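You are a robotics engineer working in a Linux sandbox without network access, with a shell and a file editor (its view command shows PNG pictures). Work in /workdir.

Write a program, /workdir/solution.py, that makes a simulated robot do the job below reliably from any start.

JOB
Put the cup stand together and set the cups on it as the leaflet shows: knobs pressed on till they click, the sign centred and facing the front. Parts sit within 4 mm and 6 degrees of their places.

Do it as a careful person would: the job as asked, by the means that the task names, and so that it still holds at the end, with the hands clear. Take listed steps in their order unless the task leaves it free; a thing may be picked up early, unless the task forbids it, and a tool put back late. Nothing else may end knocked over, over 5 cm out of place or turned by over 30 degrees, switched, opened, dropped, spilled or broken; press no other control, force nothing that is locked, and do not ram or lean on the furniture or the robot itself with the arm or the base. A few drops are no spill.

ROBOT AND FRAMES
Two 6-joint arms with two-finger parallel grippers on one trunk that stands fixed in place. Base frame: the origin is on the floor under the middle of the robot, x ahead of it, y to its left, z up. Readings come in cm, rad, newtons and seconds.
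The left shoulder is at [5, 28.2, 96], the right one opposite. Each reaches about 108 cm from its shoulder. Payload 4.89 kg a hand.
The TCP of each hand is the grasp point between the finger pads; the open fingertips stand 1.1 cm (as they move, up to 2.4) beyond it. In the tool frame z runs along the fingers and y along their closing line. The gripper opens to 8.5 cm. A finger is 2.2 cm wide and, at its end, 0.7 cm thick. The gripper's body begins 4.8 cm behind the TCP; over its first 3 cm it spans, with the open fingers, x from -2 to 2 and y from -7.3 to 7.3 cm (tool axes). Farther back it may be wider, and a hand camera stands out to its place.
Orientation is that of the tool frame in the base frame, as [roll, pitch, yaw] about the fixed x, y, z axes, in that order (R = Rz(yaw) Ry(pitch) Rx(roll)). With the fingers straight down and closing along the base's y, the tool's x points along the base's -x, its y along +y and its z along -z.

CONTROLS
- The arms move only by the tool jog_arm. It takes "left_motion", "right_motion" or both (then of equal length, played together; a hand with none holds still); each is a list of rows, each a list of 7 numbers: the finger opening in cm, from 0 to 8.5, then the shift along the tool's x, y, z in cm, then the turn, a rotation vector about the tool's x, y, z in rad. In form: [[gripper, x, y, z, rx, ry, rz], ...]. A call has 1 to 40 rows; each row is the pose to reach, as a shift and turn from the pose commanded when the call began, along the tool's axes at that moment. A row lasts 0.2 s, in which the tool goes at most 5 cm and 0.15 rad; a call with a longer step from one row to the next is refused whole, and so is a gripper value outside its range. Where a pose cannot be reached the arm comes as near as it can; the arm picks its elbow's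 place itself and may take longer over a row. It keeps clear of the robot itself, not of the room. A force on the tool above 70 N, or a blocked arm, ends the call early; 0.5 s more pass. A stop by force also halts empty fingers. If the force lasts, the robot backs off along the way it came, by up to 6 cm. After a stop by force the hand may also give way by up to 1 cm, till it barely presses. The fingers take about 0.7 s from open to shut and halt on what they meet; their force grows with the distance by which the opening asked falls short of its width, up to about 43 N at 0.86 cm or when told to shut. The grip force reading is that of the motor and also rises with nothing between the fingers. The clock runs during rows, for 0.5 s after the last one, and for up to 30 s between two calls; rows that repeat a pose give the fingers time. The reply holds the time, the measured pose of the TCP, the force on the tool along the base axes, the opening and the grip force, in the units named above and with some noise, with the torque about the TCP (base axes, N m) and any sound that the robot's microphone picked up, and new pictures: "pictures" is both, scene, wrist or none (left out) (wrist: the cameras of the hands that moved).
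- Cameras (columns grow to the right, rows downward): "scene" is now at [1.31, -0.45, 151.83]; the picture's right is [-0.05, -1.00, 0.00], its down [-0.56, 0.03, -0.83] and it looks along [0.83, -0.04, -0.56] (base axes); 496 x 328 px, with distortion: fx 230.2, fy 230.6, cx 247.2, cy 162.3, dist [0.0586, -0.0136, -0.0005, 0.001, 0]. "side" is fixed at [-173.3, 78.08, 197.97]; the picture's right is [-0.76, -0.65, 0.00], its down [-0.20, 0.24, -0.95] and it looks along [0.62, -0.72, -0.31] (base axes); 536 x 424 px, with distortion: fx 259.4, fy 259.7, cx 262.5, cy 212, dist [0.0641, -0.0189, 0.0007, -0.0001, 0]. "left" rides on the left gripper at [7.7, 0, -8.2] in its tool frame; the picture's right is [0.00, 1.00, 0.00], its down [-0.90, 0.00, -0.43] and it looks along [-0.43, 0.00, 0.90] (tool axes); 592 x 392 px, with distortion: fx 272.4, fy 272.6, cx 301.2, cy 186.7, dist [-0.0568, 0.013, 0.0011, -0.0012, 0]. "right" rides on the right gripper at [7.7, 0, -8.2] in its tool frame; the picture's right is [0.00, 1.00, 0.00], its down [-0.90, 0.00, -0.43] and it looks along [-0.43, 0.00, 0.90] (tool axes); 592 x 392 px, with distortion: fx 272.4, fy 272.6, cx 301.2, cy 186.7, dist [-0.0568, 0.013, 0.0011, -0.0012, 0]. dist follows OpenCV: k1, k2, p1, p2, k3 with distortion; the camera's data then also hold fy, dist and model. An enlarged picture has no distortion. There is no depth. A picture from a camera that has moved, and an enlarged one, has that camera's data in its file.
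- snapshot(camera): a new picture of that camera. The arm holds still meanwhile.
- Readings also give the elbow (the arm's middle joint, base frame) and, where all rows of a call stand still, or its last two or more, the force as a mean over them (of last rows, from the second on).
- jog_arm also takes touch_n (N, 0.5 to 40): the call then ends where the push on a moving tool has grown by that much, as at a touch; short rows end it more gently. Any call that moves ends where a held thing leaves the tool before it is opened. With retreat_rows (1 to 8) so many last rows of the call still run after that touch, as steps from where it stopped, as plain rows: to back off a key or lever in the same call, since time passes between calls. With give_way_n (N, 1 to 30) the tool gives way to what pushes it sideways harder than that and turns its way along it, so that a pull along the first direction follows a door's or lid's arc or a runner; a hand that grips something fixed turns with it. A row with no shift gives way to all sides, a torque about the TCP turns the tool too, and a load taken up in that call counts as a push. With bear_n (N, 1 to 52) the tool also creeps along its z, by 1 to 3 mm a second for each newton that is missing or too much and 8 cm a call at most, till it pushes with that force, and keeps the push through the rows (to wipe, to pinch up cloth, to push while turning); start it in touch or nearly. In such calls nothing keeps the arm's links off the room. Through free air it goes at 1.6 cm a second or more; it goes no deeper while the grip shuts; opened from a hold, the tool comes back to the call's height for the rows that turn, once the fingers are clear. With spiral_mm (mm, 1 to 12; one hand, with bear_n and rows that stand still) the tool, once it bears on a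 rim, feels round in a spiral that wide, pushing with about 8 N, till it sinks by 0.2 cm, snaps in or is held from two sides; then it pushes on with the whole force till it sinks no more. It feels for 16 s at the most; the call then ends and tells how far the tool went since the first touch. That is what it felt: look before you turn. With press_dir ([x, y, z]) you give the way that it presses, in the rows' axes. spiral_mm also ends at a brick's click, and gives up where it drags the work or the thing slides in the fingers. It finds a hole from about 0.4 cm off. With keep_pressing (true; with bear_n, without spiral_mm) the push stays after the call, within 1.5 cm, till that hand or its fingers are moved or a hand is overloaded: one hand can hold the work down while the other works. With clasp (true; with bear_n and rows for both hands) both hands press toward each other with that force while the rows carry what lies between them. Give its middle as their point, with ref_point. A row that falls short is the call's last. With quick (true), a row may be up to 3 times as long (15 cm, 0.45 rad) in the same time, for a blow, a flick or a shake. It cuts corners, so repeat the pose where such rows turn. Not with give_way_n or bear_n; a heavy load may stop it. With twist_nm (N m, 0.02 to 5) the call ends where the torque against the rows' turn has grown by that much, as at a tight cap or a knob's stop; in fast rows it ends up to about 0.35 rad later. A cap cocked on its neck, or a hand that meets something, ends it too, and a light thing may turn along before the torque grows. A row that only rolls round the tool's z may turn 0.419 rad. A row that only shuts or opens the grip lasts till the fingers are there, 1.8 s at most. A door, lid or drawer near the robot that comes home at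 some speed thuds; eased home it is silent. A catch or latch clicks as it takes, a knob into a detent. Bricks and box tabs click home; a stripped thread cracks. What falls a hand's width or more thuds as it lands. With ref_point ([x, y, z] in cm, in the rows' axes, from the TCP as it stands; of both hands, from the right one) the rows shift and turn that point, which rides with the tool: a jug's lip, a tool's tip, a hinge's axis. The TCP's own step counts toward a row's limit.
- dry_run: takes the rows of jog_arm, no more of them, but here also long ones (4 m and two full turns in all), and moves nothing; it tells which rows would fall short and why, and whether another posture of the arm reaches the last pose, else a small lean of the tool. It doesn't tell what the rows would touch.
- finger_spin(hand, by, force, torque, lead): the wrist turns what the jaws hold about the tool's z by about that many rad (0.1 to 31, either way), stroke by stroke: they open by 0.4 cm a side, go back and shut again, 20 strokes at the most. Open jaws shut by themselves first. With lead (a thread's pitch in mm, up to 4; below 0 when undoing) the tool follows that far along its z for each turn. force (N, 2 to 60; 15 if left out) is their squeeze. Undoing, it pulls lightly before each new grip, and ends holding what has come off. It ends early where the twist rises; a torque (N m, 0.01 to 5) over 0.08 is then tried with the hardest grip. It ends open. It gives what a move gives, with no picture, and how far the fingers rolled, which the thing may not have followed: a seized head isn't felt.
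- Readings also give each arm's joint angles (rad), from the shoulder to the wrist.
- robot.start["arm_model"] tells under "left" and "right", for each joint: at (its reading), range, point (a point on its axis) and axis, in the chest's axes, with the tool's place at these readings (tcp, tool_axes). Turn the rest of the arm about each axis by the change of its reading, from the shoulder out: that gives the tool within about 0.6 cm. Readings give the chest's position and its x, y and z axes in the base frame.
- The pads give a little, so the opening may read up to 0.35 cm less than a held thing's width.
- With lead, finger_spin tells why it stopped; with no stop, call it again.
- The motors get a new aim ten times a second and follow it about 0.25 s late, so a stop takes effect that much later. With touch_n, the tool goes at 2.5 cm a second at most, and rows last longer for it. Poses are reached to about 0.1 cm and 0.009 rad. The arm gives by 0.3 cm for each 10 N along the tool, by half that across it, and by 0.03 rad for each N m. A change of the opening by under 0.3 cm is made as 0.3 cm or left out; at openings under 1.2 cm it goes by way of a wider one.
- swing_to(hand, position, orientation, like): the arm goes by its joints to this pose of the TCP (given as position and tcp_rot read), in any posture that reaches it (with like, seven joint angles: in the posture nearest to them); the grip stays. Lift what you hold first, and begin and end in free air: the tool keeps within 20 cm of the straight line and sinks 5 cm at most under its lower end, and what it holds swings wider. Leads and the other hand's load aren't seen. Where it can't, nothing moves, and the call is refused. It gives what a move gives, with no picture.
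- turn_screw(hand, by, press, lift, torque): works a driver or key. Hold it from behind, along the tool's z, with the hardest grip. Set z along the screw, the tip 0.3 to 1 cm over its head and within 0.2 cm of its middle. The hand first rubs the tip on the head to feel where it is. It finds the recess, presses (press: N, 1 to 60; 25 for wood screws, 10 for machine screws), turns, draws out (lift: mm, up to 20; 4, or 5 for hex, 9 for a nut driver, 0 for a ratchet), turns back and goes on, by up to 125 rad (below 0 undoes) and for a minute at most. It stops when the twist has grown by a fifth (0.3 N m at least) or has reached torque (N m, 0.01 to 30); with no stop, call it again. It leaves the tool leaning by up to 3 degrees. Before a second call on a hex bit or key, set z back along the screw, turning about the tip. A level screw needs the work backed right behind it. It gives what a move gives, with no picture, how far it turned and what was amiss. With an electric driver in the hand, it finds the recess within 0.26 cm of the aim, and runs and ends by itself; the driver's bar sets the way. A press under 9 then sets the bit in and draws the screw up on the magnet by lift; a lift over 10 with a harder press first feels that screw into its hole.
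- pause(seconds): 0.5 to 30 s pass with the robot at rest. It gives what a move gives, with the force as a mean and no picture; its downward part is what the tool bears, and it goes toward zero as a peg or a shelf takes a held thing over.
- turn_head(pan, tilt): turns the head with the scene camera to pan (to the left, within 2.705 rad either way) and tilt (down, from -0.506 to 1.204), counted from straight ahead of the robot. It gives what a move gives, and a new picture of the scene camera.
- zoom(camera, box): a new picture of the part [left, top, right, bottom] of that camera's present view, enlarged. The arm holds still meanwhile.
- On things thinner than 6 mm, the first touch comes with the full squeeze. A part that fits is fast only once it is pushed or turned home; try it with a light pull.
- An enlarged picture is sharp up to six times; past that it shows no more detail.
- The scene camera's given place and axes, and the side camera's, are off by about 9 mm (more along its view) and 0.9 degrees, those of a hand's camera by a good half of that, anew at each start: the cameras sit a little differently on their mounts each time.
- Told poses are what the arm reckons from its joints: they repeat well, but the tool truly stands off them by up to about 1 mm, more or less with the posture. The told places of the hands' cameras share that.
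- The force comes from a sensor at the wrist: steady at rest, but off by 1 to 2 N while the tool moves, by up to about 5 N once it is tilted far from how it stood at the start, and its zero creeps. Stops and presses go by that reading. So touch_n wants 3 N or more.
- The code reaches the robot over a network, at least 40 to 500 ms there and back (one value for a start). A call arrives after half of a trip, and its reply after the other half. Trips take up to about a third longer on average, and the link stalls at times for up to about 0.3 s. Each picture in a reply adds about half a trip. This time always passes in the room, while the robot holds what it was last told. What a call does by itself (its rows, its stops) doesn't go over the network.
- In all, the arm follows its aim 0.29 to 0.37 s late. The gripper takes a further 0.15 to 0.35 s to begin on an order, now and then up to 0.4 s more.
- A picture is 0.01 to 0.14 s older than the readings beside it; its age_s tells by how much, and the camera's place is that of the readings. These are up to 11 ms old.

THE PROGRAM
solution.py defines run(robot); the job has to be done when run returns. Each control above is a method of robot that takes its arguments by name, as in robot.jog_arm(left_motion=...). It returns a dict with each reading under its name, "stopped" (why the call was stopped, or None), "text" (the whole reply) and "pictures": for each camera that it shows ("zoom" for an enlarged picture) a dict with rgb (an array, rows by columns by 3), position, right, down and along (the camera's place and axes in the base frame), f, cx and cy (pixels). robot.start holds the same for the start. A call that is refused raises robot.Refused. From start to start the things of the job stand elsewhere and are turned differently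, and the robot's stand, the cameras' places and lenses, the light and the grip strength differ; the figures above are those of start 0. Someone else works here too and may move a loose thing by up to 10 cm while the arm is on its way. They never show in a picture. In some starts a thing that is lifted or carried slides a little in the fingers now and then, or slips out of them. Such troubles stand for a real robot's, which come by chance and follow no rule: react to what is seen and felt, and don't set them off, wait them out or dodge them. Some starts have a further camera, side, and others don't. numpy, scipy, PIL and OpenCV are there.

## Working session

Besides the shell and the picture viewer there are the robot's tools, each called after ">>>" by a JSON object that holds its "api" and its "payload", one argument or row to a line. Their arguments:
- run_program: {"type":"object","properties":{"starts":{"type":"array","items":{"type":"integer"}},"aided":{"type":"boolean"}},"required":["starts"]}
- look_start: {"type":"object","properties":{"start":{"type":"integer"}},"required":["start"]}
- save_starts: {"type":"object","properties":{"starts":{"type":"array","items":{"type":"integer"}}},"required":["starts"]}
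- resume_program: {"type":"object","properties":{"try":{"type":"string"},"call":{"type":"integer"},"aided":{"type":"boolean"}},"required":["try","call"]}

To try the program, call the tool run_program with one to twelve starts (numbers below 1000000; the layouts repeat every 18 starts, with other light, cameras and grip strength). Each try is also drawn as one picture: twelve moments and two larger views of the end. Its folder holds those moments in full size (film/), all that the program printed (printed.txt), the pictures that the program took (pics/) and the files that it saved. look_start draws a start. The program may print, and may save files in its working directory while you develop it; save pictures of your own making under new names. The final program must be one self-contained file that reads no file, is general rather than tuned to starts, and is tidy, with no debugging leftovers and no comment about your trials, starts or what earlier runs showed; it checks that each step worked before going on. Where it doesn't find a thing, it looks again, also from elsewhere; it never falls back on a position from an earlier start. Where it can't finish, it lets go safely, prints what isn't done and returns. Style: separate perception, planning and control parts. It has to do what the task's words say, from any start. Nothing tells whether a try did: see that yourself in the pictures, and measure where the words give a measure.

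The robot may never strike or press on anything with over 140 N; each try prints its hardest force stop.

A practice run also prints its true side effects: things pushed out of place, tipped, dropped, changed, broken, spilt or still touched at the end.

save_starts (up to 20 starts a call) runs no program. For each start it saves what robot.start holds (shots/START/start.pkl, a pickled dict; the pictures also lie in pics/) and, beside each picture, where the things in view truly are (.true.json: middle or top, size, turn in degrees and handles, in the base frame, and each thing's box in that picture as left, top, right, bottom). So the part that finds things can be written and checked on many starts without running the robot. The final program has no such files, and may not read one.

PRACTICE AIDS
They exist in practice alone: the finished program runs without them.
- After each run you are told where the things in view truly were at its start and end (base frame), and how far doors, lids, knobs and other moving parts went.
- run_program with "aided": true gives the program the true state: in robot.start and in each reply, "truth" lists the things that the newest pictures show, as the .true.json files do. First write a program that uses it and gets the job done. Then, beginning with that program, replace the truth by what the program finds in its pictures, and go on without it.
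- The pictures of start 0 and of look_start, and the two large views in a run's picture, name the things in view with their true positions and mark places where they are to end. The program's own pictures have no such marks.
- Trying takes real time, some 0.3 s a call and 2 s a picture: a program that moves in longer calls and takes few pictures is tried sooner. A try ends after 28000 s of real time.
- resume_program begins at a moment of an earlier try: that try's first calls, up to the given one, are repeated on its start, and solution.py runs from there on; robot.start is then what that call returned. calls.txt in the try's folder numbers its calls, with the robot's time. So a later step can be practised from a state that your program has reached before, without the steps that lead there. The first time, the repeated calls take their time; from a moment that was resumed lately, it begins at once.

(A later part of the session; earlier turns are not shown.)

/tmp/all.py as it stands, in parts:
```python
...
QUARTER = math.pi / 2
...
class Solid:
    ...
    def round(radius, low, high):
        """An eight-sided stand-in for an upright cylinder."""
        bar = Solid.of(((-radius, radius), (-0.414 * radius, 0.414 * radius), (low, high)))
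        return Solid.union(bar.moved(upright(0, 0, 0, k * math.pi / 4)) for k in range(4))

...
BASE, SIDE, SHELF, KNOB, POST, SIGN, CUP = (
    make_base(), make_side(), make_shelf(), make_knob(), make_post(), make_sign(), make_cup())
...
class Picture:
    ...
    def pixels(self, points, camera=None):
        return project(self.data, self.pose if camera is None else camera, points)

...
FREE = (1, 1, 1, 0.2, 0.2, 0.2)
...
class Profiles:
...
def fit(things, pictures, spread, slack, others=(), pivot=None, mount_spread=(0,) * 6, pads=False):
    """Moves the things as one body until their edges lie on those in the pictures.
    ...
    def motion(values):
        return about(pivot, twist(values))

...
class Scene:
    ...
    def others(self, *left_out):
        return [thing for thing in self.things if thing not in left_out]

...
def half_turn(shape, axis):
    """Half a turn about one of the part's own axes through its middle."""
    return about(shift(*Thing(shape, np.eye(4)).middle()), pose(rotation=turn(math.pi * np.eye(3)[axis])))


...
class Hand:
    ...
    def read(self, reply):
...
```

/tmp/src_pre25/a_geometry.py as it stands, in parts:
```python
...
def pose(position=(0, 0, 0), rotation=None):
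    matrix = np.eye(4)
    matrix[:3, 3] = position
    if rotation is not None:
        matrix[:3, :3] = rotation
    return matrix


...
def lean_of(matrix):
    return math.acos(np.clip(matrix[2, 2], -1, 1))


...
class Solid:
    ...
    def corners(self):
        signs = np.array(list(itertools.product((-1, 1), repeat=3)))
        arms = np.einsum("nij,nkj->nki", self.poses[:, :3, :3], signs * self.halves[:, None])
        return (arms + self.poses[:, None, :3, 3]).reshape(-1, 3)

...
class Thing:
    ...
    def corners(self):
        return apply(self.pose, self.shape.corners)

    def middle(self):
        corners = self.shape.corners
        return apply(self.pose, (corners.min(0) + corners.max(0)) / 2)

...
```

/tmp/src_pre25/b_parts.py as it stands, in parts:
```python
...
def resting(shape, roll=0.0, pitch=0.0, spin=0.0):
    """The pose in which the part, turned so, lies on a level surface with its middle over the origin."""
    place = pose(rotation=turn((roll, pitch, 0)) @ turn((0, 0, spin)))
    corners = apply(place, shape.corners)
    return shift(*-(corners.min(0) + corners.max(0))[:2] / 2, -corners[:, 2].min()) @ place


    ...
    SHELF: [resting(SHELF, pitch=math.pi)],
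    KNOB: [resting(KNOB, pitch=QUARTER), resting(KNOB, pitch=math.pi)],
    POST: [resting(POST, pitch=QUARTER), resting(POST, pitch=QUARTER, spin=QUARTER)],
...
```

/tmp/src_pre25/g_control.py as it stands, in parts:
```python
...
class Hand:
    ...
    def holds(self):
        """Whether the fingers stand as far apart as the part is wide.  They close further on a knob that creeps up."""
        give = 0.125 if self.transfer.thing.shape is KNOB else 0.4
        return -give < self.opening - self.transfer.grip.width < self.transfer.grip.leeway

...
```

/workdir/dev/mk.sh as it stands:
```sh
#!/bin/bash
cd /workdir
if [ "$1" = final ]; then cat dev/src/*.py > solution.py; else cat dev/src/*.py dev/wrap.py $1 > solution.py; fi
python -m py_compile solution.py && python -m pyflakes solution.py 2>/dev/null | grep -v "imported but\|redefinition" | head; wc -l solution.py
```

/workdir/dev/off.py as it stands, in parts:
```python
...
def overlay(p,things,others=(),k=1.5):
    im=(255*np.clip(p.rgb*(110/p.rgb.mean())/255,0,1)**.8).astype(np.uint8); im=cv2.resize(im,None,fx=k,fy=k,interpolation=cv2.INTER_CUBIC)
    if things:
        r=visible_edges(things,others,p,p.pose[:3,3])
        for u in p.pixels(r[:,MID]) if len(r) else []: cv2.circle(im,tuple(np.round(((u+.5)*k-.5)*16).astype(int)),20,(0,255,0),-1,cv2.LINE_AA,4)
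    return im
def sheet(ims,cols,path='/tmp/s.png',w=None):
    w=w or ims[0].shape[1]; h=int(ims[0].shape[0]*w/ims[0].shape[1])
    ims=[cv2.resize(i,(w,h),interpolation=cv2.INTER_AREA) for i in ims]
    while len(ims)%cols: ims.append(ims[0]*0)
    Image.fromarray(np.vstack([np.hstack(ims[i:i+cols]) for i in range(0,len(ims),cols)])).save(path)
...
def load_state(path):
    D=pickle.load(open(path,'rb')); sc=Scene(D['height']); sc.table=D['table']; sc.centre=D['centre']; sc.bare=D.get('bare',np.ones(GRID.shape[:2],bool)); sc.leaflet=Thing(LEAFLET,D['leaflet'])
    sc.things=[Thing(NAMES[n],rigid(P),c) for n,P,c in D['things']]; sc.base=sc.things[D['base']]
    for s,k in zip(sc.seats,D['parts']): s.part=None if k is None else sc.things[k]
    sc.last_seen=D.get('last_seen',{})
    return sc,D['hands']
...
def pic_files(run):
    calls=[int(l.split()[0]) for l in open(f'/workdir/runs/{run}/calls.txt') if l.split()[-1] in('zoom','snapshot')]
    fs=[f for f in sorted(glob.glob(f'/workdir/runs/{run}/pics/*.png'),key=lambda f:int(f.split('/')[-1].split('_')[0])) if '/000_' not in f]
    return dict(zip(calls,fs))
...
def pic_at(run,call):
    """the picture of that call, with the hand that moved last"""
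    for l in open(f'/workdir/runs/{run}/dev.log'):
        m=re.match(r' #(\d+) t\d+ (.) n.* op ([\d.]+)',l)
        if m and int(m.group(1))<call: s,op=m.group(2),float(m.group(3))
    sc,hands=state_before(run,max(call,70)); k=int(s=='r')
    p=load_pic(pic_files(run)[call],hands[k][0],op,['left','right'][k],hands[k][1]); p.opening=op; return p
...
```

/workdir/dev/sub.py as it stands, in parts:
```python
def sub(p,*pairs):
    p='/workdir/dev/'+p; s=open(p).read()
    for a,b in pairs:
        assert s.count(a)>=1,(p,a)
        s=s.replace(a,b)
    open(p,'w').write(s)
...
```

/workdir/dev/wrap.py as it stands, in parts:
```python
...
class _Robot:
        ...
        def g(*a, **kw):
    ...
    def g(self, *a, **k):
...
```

```bash
cd /workdir && cat > /tmp/k10.py <<'E'
import re,glob,numpy as np,cv2
for r in sorted(glob.glob('runs/02[1-4]_*')):
    n=0; last=''
    for l in open(r+'/dev.log'):
        m=re.match(r'  f\d+_knob #(\d+) sup (\S+)',l)
        if m: n,sup=m.group(1),m.group(2)
        if l.startswith('SETBACK'): last=l[8:50].strip()
        m=re.match(r'  identify knob \[(.*?)\] -> \[(.*?)\] True',l)
        if m:
            a,b=[np.array(g.split(),float) for g in m.groups()]
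            lean=lambda v: round(np.degrees(np.arccos(np.clip(cv2.Rodrigues(np.radians(v[3:]))[0][2,2],-1,1))))
            print(r[5:],n,sup,b[:3],lean(a),'->',lean(b),last)
E
python /tmp/k10.py; cat dev/src/d1_fit.py | sed -n 1,127p
```

```text
021_start130 268 0.89/0.79 [71.86 27.19 73.01] 4 -> 2 stopped in row 14 (left hand): the held th
021_start138 69 0.93/0.88 [71.13 -7.97 72.96] 3 -> 2 the knob is not where it was
021_start140 88 0.92/0.85 [70.58 14.05 73.05] 4 -> 2 the knob is not where it was
022_start146 69 0.93/0.86 [ 70.02 -19.49  72.94] 4 -> 2 the knob is not where it was
022_start146 263 0.74/0.66 [ 67.07 -17.7   72.91] 87 -> 2 dropped
022_start149 145 0.90/0.84 [ 74.17 -53.32  73.07] 5 -> 2 the knob has left the fingers
022_start153 142 0.55/0.46 [ 68.07 -21.36  73.9 ] 3 -> 91 the knob cannot be set down
022_start153 160 0.62/0.53 [ 67.32 -21.47  73.99] 8 -> 96 a knob cannot be set aside
022_start153 184 0.61/0.48 [ 67.31 -21.45  74.02] 176 -> 96 a knob cannot be set aside
022_start153 208 0.55/0.46 [ 67.32 -21.46  74.  ] 85 -> 95 a knob cannot be set aside
022_start153 226 0.58/0.48 [ 67.44 -19.63  73.83] 4 -> 88 a knob cannot be set aside
022_start153 244 0.61/0.49 [ 68.06 -21.36  73.85] 4 -> 89 a knob cannot be set aside
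022_start153 262 0.54/0.45 [ 67.31 -21.46  74.06] 87 -> 96 a knob cannot be set aside
022_start153 280 0.53/0.44 [ 68.11 -21.33  73.88] 3 -> 91 a knob cannot be set aside
022_start154 104 0.94/0.88 [68.59  5.4  72.94] 3 -> 1 the knob is not where it was
023_start158 349 0.93/0.80 [ 77.28 -15.7   74.  ] 99 -> 92 stopped in row 7 (right hand): the held th
023_start158 400 0.89/0.79 [ 77.27 -15.71  73.95] 99 -> 92 the knob cannot be brought to its seat
023_start158 418 0.90/0.79 [ 77.27 -15.71  73.99] 103 -> 92 the knob cannot be brought to its seat
023_start158 436 0.93/0.81 [ 77.27 -15.69  73.98] 99 -> 92 the knob cannot be brought to its seat
023_start158 454 0.92/0.80 [ 77.26 -15.68  73.96] 100 -> 90 the knob cannot be brought to its seat
023_start158 472 0.88/0.77 [ 77.27 -15.72  73.95] 100 -> 91 the knob cannot be brought to its seat
023_start163 89 0.99/0.96 [65.93 -5.88 72.95] 1 -> 1 the knob is not where it was
023_start165 53 0.94/0.88 [65.4  -4.98 73.  ] 3 -> 2 the knob is not where it was
023_start166 54 0.93/0.88 [66.4   9.76 74.67] 3 -> 178 the knob is not where it was
023_start166 331 0.86/0.78 [69.87 18.77 73.88] 20 -> 92 the knob has left the fingers
023_start166 416 0.92/0.85 [66.45  9.77 72.98] 3 -> 2 the knob cannot be brought to its seat
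023_start167 332 0.94/0.88 [75.02 25.84 72.98] 4 -> 1 the knob is not where it was
024_start170 134 0.90/0.79 [68.81  5.97 73.94] 91 -> 93 the knob has left the fingers
024_start170 313 0.94/0.87 [70.91 24.74 73.02] 3 -> 2 the knob is not where it was
024_start171 310 0.75/0.53 [62.73  7.94 72.97] 2 -> 3 the knob is not where it was
024_start172 82 0.93/0.84 [ 67.48 -17.8   74.65] 179 -> 179 the knob is not where it was
024_start172 375 0.93/0.85 [ 67.53 -17.77  72.95] 3 -> 2 a knob lies where it cannot be taken well
024_start174 53 0.89/0.76 [ 62.2  -12.65  73.01] 3 -> 2 the knob is not where it was
024_start176 76 0.94/0.85 [ 70.29 -16.1   73.82] 94 -> 89 stopped in row 12 (left hand): the held th
024_start178 53 0.97/0.93 [74.55 -9.35 73.02] 3 -> 1 the knob is not where it was
024_start178 147 0.94/0.83 [76.78 -7.06 73.84] 13 -> 89 stopped in row 9 (left hand): the held thi
024_start179 137 0.92/0.88 [70.05  5.49 72.98] 3 -> 2 the knob is not where it was


# ---- Measuring: a part's edges are laid over the edges in the pictures ----

ON_TABLE = (2, 2, 0, 0, 0, 0.3)
FREE = (1, 1, 1, 0.2, 0.2, 0.2)
FAINTEST_EDGE = 2.0


@dataclass
class Fit:
    """How the things and the camera had to move, and how many edge samples there were to see.

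    The support is the share of them that was found; the weakest is that share among those across the worst direction.
    """
    motion: np.ndarray
    mount: np.ndarray
    seen: float = 0.0
    support: float = 0.0
    weakest: float = 0.0

    @property
    def good(self):
        return self.support > 0.55 and self.weakest > 0.3 and self.seen >= 6

    @property
    def merit(self):
        return 0.8 * self.support + 0.2 * self.weakest


class Profiles:
    """The edges that a picture has near each edge sample, along a line across it."""

    def __init__(self, picture, camera, rows, slack):
        self.on_hand = rows is picture.pads
        pixels = picture.pixels(rows[:, MID], camera)
        scale = picture.data["f"] / np.linalg.norm(rows[:, MID] - camera[:3, 3], axis=1)
        along = picture.pixels(rows[:, MID] + rows[:, EXTENT], camera) - pixels
        keep = (pixels > 4).all(1) & (pixels < picture.size - 5).all(1) & (np.linalg.norm(along, axis=1) > 0.3)
        self.picture, self.rows, self.pixels, self.scale = picture, rows[keep], pixels[keep], scale[keep]
        if not keep.any():
            return
        along = along[keep]
        self.normals = unit(along[:, ::-1] * (1, -1))
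        outward = picture.pixels(self.rows[:, MID] + 0.05 * self.rows[:, OUTWARD], camera) - self.pixels
        self.normals *= np.where((self.normals * outward).sum(1) < 0, -1, 1)[:, None]
        reach = math.ceil(np.clip(slack * np.median(self.scale), 4, 60))
        offsets = np.arange(-reach - 1.5, reach + 1.6, 0.5)
        grid = (self.pixels[:, None, None] + offsets[:, None, None] * self.normals[:, None, None]
                + np.linspace(-1, 1, 7)[:, None] * along[:, None, None]).astype(np.float32)
        colours = cv2.remap(picture.smooth, grid.reshape(len(grid), -1, 2), None, cv2.INTER_CUBIC,
                            borderMode=cv2.BORDER_REPLICATE).reshape(len(grid), len(offsets), 7, 3).mean(2)
        change = (colours[:, 4:] - colours[:, :-4]) / 2
        strength = np.linalg.norm(change, axis=2) * (self.rows[:, TONE, None] * change.sum(2) >= 0)
        before, here, after = strength[:, :-2], strength[:, 1:-1], strength[:, 2:]
        self.strength = here * ((here > before) & (here >= after) & (here > FAINTEST_EDGE))
        self.offsets = offsets[3:-3] + 0.25 * (before - after) / np.minimum(before - 2 * here + after, -1e-6)

    def nearest(self, expected, width):
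        """For each sample, the offset of the strongest edge near the expected one, and the trust in it."""
        score = np.sqrt(self.strength) * np.exp(-0.5 * ((self.offsets - expected[:, None]) / width[:, None]) ** 2)
        pick = np.arange(len(score)), score.argmax(1)
        return self.offsets[pick], np.minimum(self.strength[pick] / 6, 1) * (score[pick] > 0.05)


def fit(things, pictures, spread, slack, others=(), pivot=None, mount_spread=(0,) * 6, pads=False):
    """Moves the things as one body until their edges lie on those in the pictures.

    The spread tells how far they may be off along and about the pivot's axes, the slack how far to search.
    With a mount spread, the place of the camera on the hand is fitted as well; the hand's own pads help in that.
    """
    pivot = shift(*things[0].middle()) if pivot is None else rigid(pivot)
    spread = np.array([*spread, *mount_spread], float)
    free = np.nonzero(spread)[0]
    values = np.zeros(12)

    def motion(values):
        return about(pivot, twist(values))

    def across(profiles, values, since):
        points = profiles.rows[:, MID]
        points = points if profiles.on_hand else apply(motion(values) @ inverse(motion(since)), points)
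        pixels = profiles.picture.pixels(points, profiles.picture.pose @ twist(values[6:]))
        return ((pixels - profiles.pixels) * profiles.normals).sum(1)

    for reach in (slack, slack / 2, slack / 4, 0.1, 0.1):
        moved = [thing.moved(motion(values)) for thing in things]
        views = []
        for picture in pictures:
            camera = picture.pose @ twist(values[6:])
            rows = visible_edges(moved, others, picture, camera[:3, 3])
            views += [Profiles(picture, camera, rows, 1.3 * reach)] if len(rows) else []
            views += [Profiles(picture, camera, picture.pads, 1.3 * reach)] if pads else []
        views = [view for view in views if len(view.rows)]
        if not views:
            return Fit(np.eye(4), np.eye(4))
        slopes = [np.array([across(view, values + 1e-4 * np.eye(12)[k], values) / 1e-4 for k in free])
                  .reshape(len(free), len(view.rows)).T for view in views]
        weight = np.concatenate([view.rows[:, WEIGHT] for view in views])
        scale = np.concatenate([view.scale for view in views])
        slope, step = np.vstack(slopes), np.zeros(len(free))
        for share in (0.7, 0.55, 0.45, 0.35, 0.3):
            found, trust = np.hstack([view.nearest(rows @ step, np.maximum(share * reach * view.scale, 1.5))
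                                      for view, rows in zip(views, slopes)])
            width = np.maximum(share * reach * scale * 0.7, 0.6)
            pull = weight * trust / (width ** 2 + (found - slope @ step) ** 2) / 4
            step = np.linalg.solve(slope.T @ (slope * pull[:, None]) + np.diag(spread[free] ** -2.0),
                                   slope.T @ (pull * found) - values[free] / spread[free] ** 2)
        values[free] += step
    close = np.abs(found - slope @ step) < np.maximum(0.06 * scale, 1.2)
    backed = weight * close * np.minimum(1.5 * trust, 1)
    support = backed.sum() / weight.sum()
    gain = slope[:, free < 3] / scale[:, None]
    doubt = 1.5 * np.eye(gain.shape[1])
    shares = np.linalg.solve(gain.T @ (gain * weight[:, None]) + doubt, gain.T @ (gain * backed[:, None]) + support * doubt)
    return Fit(motion(values), twist(values[6:]), weight.sum(), support, np.linalg.eigvals(shares).real.min())


def visible_edges(things, others, picture, eye):
    """The edge samples of the things that neither another thing nor a finger hides."""
    visible = []
    for thing in things:
        rows = thing.shape.outline(thing.pose, eye)
        screens = [picture.screen] + [t.shape.screen.moved(t.pose) for t in things if t is not thing]
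        screens += [t.solid().grown(0.05) for t in others]
        visible.append(rows[~Solid.union(screens).hides(eye, rows[:, MID])])
    return np.vstack(visible)
```

```bash
cd /workdir && cat > /tmp/k11.py <<'E'
exec(open('/workdir/dev/off.py').read())
ims=[]
for run,call in (('023_start158',349),('023_start166',331),('024_start170',134),('024_start176',76),('024_start178',147),('023_start166',54),('024_start172',82),('024_start171',310),('024_start174',53)):
    fs=[f for f in glob.glob(f'/workdir/runs/{run}/state_*.pkl') if int(f.split('_')[-1][:-4])>call]
    sc,h=load_state(min(fs,key=lambda f:int(f.split('_')[-1][:-4])))
    calls=sorted(c for c in pic_files(run) if c<=call)[-3:]; pics=[pic_at(run,c) for c in calls]
    k=sc.things[-1]; out=[]
    for flip in (np.eye(4),half_turn(KNOB,0)):
        t=Thing(KNOB,k.pose@flip)
        for slack in (.6,.3):
            m=fit([t],pics,FREE,slack,sc.others(k)); t.pose=m.motion@t.pose
        out.append(f'{m.support:.2f}/{m.weakest:.2f} n{m.seen:.0f} lean {math.degrees(lean_of(t.pose)):.0f} low {t.corners()[:,2].min()-sc.height:.2f} mid {t.middle()[2]-sc.height:.2f}')
        p=pics[0]; im=overlay(p,[t],sc.others(k),3); c=(p.pixels(t.middle()[None])[0]*3).astype(int); ims.append(np.ascontiguousarray(cv2.getRectSubPix(im,(400,400),tuple(map(float,c)))))
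    print(run,call,k.name,*out,sep=' | ')
sheet(ims,6,w=260)
E
python /tmp/k11.py; sed -n 225,331p dev/src/a_geometry.py
```

```text
023_start158 | 349 | knob | 0.92/0.80 n70 lean 91 low -0.10 mid 0.83 | 0.80/0.68 n72 lean 87 low -0.10 mid 0.85
023_start166 | 331 | knob | 0.87/0.81 n72 lean 91 low -0.12 mid 0.84 | 0.78/0.64 n72 lean 73 low -0.32 mid 0.85
024_start170 | 134 | knob | 0.88/0.74 n72 lean 93 low -0.09 mid 0.87 | 0.80/0.76 n72 lean 95 low -0.03 mid 0.96
024_start176 | 76 | knob | 0.91/0.77 n68 lean 89 low -0.13 mid 0.82 | 0.76/0.62 n68 lean 95 low -0.23 mid 0.79
024_start178 | 147 | knob | 0.94/0.83 n72 lean 89 low -0.14 mid 0.83 | 0.82/0.73 n72 lean 86 low -0.22 mid 0.77
023_start166 | 54 | knob | 0.93/0.87 n72 lean 178 low -0.37 mid 0.67 | 0.92/0.85 n72 lean 2 low -0.06 mid 0.97
024_start172 | 82 | knob | 0.92/0.81 n72 lean 178 low -0.32 mid 0.70 | 0.93/0.84 n72 lean 2 low -0.01 mid 1.02
024_start171 | 310 | knob | 0.75/0.53 n63 lean 3 low -0.03 mid 1.01 | 0.76/0.55 n62 lean 178 low -0.34 mid 0.70
024_start174 | 53 | knob | 0.89/0.76 n72 lean 2 low -0.00 mid 1.04 | 0.88/0.74 n72 lean 177 low -0.31 mid 0.73
    """The rim of a dark rectangular hollow in an upward face."""
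    corners = np.array([(x[0], y[0], z), (x[1], y[0], z), (x[1], y[1], z), (x[0], y[1], z)], float)
    return np.vstack([edge(a, b, UP, UP, np.cross(b - a, UP), 1, weight, step)
                      for a, b in zip(corners, np.roll(corners, -1, 0))])


def ring_edges(centre, radius, wall=0, cap=1, tone=0, weight=1.0, count=20):
    """A level circle: on a flat face, or where a cap meets a wall that faces outward."""
    angles = (np.arange(count) + 0.5) * 2 * math.pi / count
    out = np.stack([np.cos(angles), np.sin(angles), 0 * angles], 1)
    rows = np.zeros((count, 17))
    rows[:, MID] = np.array(centre) + radius * out
    rows[:, EXTENT] = np.cross(UP, out) * radius * 2 / count
    rows[:, FACE_A] = cap * UP
    rows[:, FACE_B] = out if wall else cap * UP
    rows[:, OUTWARD], rows[:, TONE], rows[:, WEIGHT] = out, tone, weight
    return rows


def lathe_edges(centre, profile, eye, tone=0, weight=1.0, count=24):
    """The outline, seen from the eye, of a body turned from (radius, height) pairs; hollow stretches are left out."""
    angles = np.arange(48) * 2 * math.pi / 48
    circle = np.stack([np.cos(angles), np.sin(angles), 0 * angles], 1)
    points = np.vstack([np.array(centre) + radius * circle + height * UP for radius, height in profile])
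    along = unit(points.mean(0) - eye)
    across = unit(np.cross(along, (0.3, 0.5, 0.1)))
    frame = np.array([across, np.cross(along, across), along])
    seen = (points - eye) @ frame.T
    flat = seen[:, :2] / seen[:, 2:] * 1000
    order = cv2.convexHull(flat.astype(np.float32), returnPoints=False)[:, 0]
    order = np.append(order, order[0])
    way = np.append(0, np.cumsum(np.linalg.norm(np.diff(flat[order], axis=0), axis=1)))

    def at(offset):
        marks = (np.arange(count) + 0.5 + offset) / count * way[-1]
        return np.stack([np.interp(marks, way, points[order, k]) for k in range(3)], 1)

    rows = np.zeros((count, 17))
    rows[:, MID], rows[:, EXTENT] = at(0), (at(0.3) - at(-0.3)) / 2
    rows[:, FACE_A] = rows[:, FACE_B] = -along
    outward = unit(np.cross(rows[:, EXTENT], rows[:, MID] - eye))
    rows[:, OUTWARD] = outward * np.sign((outward * (rows[:, MID] - points.mean(0))).sum(1))[:, None]
    rows[:, TONE], rows[:, WEIGHT] = tone, weight
    x, y, z = (rows[:, MID] - centre).T
    radii, heights = np.transpose(profile)
    return rows[np.hypot(x, y) < np.interp(z, heights, radii) + 0.04]


def moved_edges(rows, matrix):
    rows = rows.copy()
    rows[:, :TONE] = (rows[:, :TONE].reshape(-1, 3) @ matrix[:3, :3].T).reshape(-1, TONE)
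    rows[:, MID] += matrix[:3, 3]
    return rows


@dataclass(eq=False)
class Shape:
    """A part's form in its own frame, whose origin is the middle of its underside."""
    name: str
    solid: Solid
    edges: np.ndarray = field(default_factory=lambda: np.zeros((0, 17)))
    lathes: list = field(default_factory=list)
    screen: Solid = None
    symmetry: int = 1

    def __post_init__(self):
        self.screen = self.screen or self.solid.grown(-0.06)
        self.corners = self.solid.corners()

    def outline(self, place, eye):
        """The edge samples that show from the eye while the part is at that place."""
        eye = apply(inverse(place), eye)
        rows = np.vstack([self.edges] + [lathe_edges(c, profile, eye, *rest) for c, profile, *rest in self.lathes])
        sight = unit(eye - rows[:, MID])
        a, b = (rows[:, FACE_A] * sight).sum(1), (rows[:, FACE_B] * sight).sum(1)
        crease = (a > 0) & (b > 0) & ((rows[:, FACE_A] * rows[:, FACE_B]).sum(1) < 0.9)
        keep = (np.maximum(a, b) > 0) & ~(crease & (np.minimum(a, b) < 0.25))
        rows[crease, TONE] = 0
        rows[crease, WEIGHT] *= 0.3
        return moved_edges(rows[keep & ~self.screen.hides(eye, rows[:, MID])], place)


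@dataclass(eq=False)
class Thing:
    shape: Shape
    pose: np.ndarray
    colour: str = ""

    @property
    def name(self):
        return f"{self.colour} {self.shape.name}".strip()

    def solid(self):
        return self.shape.solid.moved(self.pose)

    def corners(self):
        return apply(self.pose, self.shape.corners)

    def middle(self):
        corners = self.shape.corners
        return apply(self.pose, (corners.min(0) + corners.max(0)) / 2)

    def is_fallen(self):
        return lean_of(self.pose) > 0.4

    def moved(self, motion):
        return Thing(self.shape, motion @ self.pose, self.colour)
```

View /tmp/s.png

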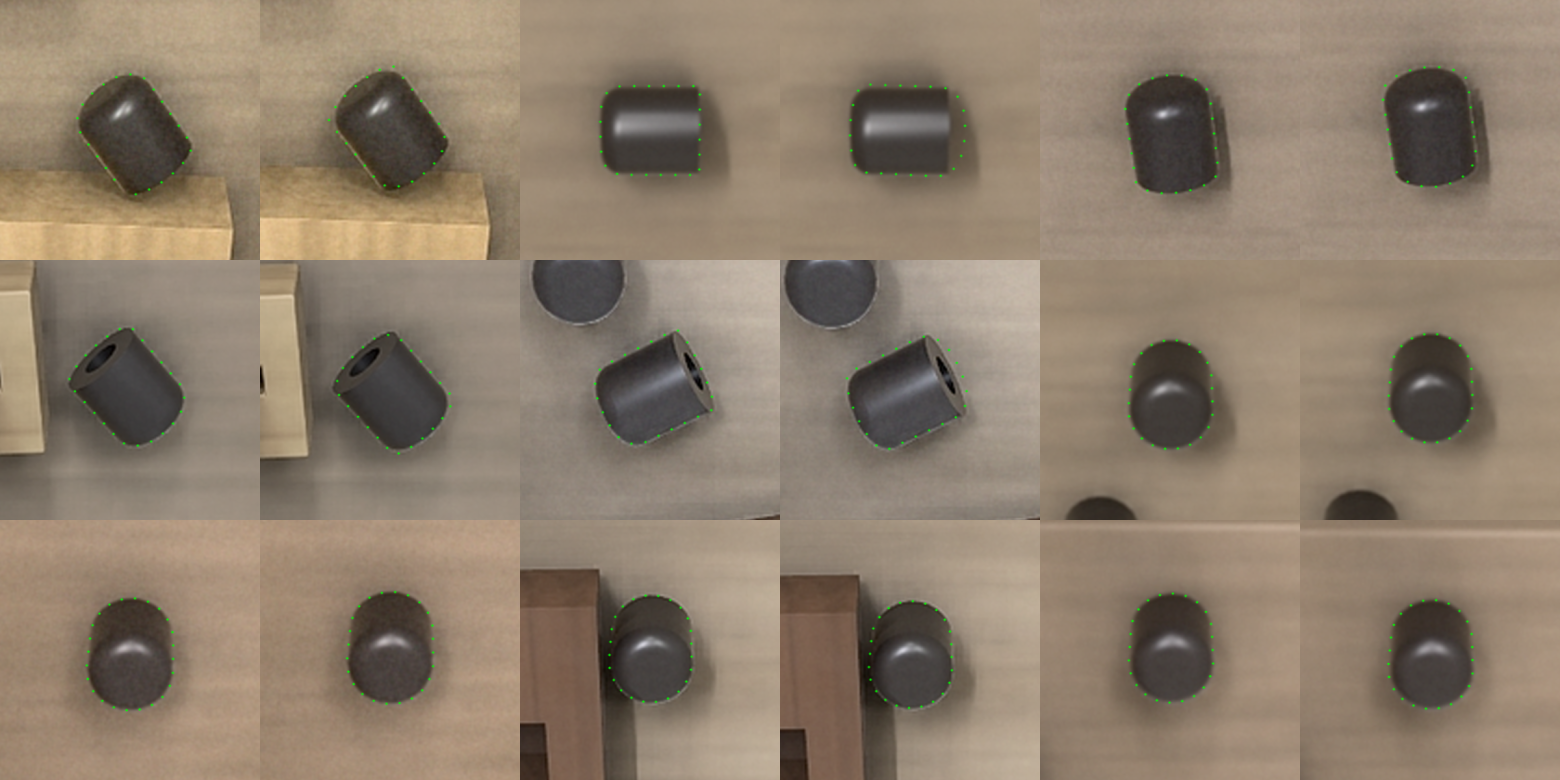

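```bash
cd /workdir && python - <<'E'
exec(open('/workdir/dev/sub.py').read())
sub('src/b_parts.py',("KNOB: [resting(KNOB, pitch=QUARTER), resting(KNOB, pitch=math.pi)],","KNOB: [resting(KNOB, pitch=QUARTER)],"))
sub('src/g_control.py',("They close further on a knob that creeps up.","They close further on a knob's rounded top."))
E
dev/show.sh 024_start176 180 200 | cut -c1-150 | grep -v "_cup\|_knob\|_shelf"; dev/show.sh 024_start176 290 326 | cut -c1-170 | grep -v "_cup\|_knob\|_shelf"; echo; dev/show.sh 023_start168 168 195 | cut -c1-170 | grep -v "_cup\|_knob\|_shelf"
```

```text
 #181 t557 r n15 g0.0 {'touch_n': 5.0} -> [ 82.03 -34.36 75.63] op 1.76 F [0.2, 0.2, 0.5] T [0.01, 0.02, 0.01] stopped in row 14 (right hand): TOUCH
TAKE base left cost 0.9 grip [-12.16 -8. 3.85] tilt 0.00
 #187 t577 l n6 g3.5 {'touch_n': 12.5} -> [85.77 13.68 81.39] op 3.56 F [-0.7, 0.8, -0.1] T [-0.1, -0.1, 0.01]
 f058_base #188 sup 0.15/0.14 n 109 d [ 0.02 -0.55 0. 0. 0. -1.73] BAD
SETBACK the base is not where it was
LAY_DOWN
LAY_DOWN
LOOK_AGAIN
 f059_base #197 sup 0.97/0.92 n 938 d [-1.54 -8.32 0. 0. 0. -0.06] OK
 f060_rack #197 sup 0.88/0.83 n 1611 d [-0. 0. 0. 0. 0. 0.06] OK
 f061_signholder #197 sup 0.72/0.56 n 502 d [-0.01 0.02 0. 0. 0. -0.01] OK
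SEARCH
FIND_STRAYS knob [-10. 4.5 12.4]
 peck #298-307 at [ 0.03 -0.13 1.55] h 0.15 end [ 0.02 -0.23 0.16] F [-0.4 0.6 1.6] Ty -0.04 T
 SEATED side right True 21 [ 0.01 -0.2 0.15] toolx [ 0. -0.96 -0.3 ]
SITS_WELL side [10. -1.5 1.2]
 f091_base #311 sup 0.98/0.97 n 105 d [-0. 0.06 0. 0. 0. 0.09] OK
 f092_side #311 sup 0.95/0.88 n 146 d [ 0.02 -0.48 0.26 -1.69 0.04 -0.01] OK
 f093_base #313 sup 0.99/0.98 n 193 d [ 0. -0.04 0. 0. 0. -0.08] OK
 f094_side #313 sup 0.91/0.84 n 273 d [ 0.01 -0.56 0.36 -2.49 0.15 0.1 ] OK
 f095_base #315 sup 0.97/0.97 n 246 d [-0. 0.01 0. 0. 0. 0.01] OK
 f096_side #315 sup 0.91/0.85 n 401 d [ 0. -0.57 0.34 -2.55 0.18 0.13] OK
 f097_side #315 sup 0.91/0.85 n 401 d [ 0. -0. 0. -0. 0. -0.] OK
 f098_side #315 sup 0.91/0.85 n 401 d [ 0. -0. -0. -0. -0. 0.] OK
 identify side [ 76.73 -6.99 74.57 -1.84 2.16 -90.79] -> [ 76.73 -6.99 74.57 -1.84 2.16 -90.79] True
SETBACK the side is not seen to sit well
LAY_DOWN
LAY_DOWN
LOOK_AGAIN
 f099_base #325 sup 0.86/0.80 n 1025 d [ 0.08 -0.02 0. 0. 0. 0.13] OK
 f100_rack #325 sup 0.94/0.91 n 900 d [ 0.01 0.02 0. 0. 0. -0.05] OK
 f101_signholder #325 sup 0.71/0.56 n 503 d [-0.01 0.02 0. 0. 0. -0.11] OK
 f102_side #325 sup 0.81/0.73 n 505 d [ 0.06 -0.06 -0. -0. -0. 0.01] OK
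SEARCH
FIND_STRAYS knob [-10. 4.5 12.4]

SITS_WELL side [-10. -1.5 1.2]
 f025_base #178 sup 1.00/1.00 n 133 d [ 0. 0.07 0. 0. 0. -0.05] OK
 f026_side #178 sup 0.95/0.85 n 148 d [-0.01 -0.68 0.34 -3.4 0.07 -0.01] OK
 f027_base #180 sup 1.00/1.00 n 189 d [ 0.01 0.01 0. 0. 0. -0.03] OK
 f028_side #180 sup 0.86/0.77 n 273 d [-0.05 -0.66 0.34 -2.48 0.35 0.15] OK
 f029_base #182 sup 0.98/0.96 n 353 d [0. 0. 0. 0. 0. 0.01] OK
 f030_side #182 sup 0.88/0.82 n 401 d [-0.03 -0.72 0.34 -2.77 0.14 0.04] OK
 f031_side #182 sup 0.88/0.82 n 401 d [-0. -0. 0. -0.01 0. -0. ] OK
 f032_side #182 sup 0.89/0.83 n 401 d [ 0. -0. -0. -0. -0. -0.] OK
 identify side [ 71.96 6.79 74.59 -2.06 2.29 -90.12] -> [ 71.96 6.79 74.59 -2.07 2.3 -90.12] True
SETBACK the side is not seen to sit well
LAY_DOWN
LAY_DOWN
LOOK_AGAIN
 f033_base #192 sup 0.95/0.88 n 755 d [ 0.07 -0.03 0. 0. 0. 0.03] OK
 f034_rack #192 sup 0.88/0.86 n 1048 d [ 0.02 0. 0. 0. 0. -0.02] OK
 f035_signholder #192 sup 0.62/0.49 n 469 d [-0.05 -0.01 0. 0. 0. -0.09] OK
 f036_side #192 sup 0.81/0.78 n 401 d [ 0.06 -0.07 -0. -0. -0.01 0.12] OK
SEARCH
 face 0.35086846351623535
 f052_sign #194 sup 1.00/1.00 n 110 d [-0.04 -0.01 0. 0. 0. 0.08] OK
 things 23 missing [] empty 20
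FILL side [-10. -1.5 1.2]
BRING side left cost 0.3 grip [0. 4. 9.1] tilt 0.00 side [-10. -1.5 1.2]
TAKE side left cost 0.3 grip [0. 4. 9.1] tilt 0.00
```

```bash
cd /workdir && dev/mk.sh
```

```text
2696 solution.py
```

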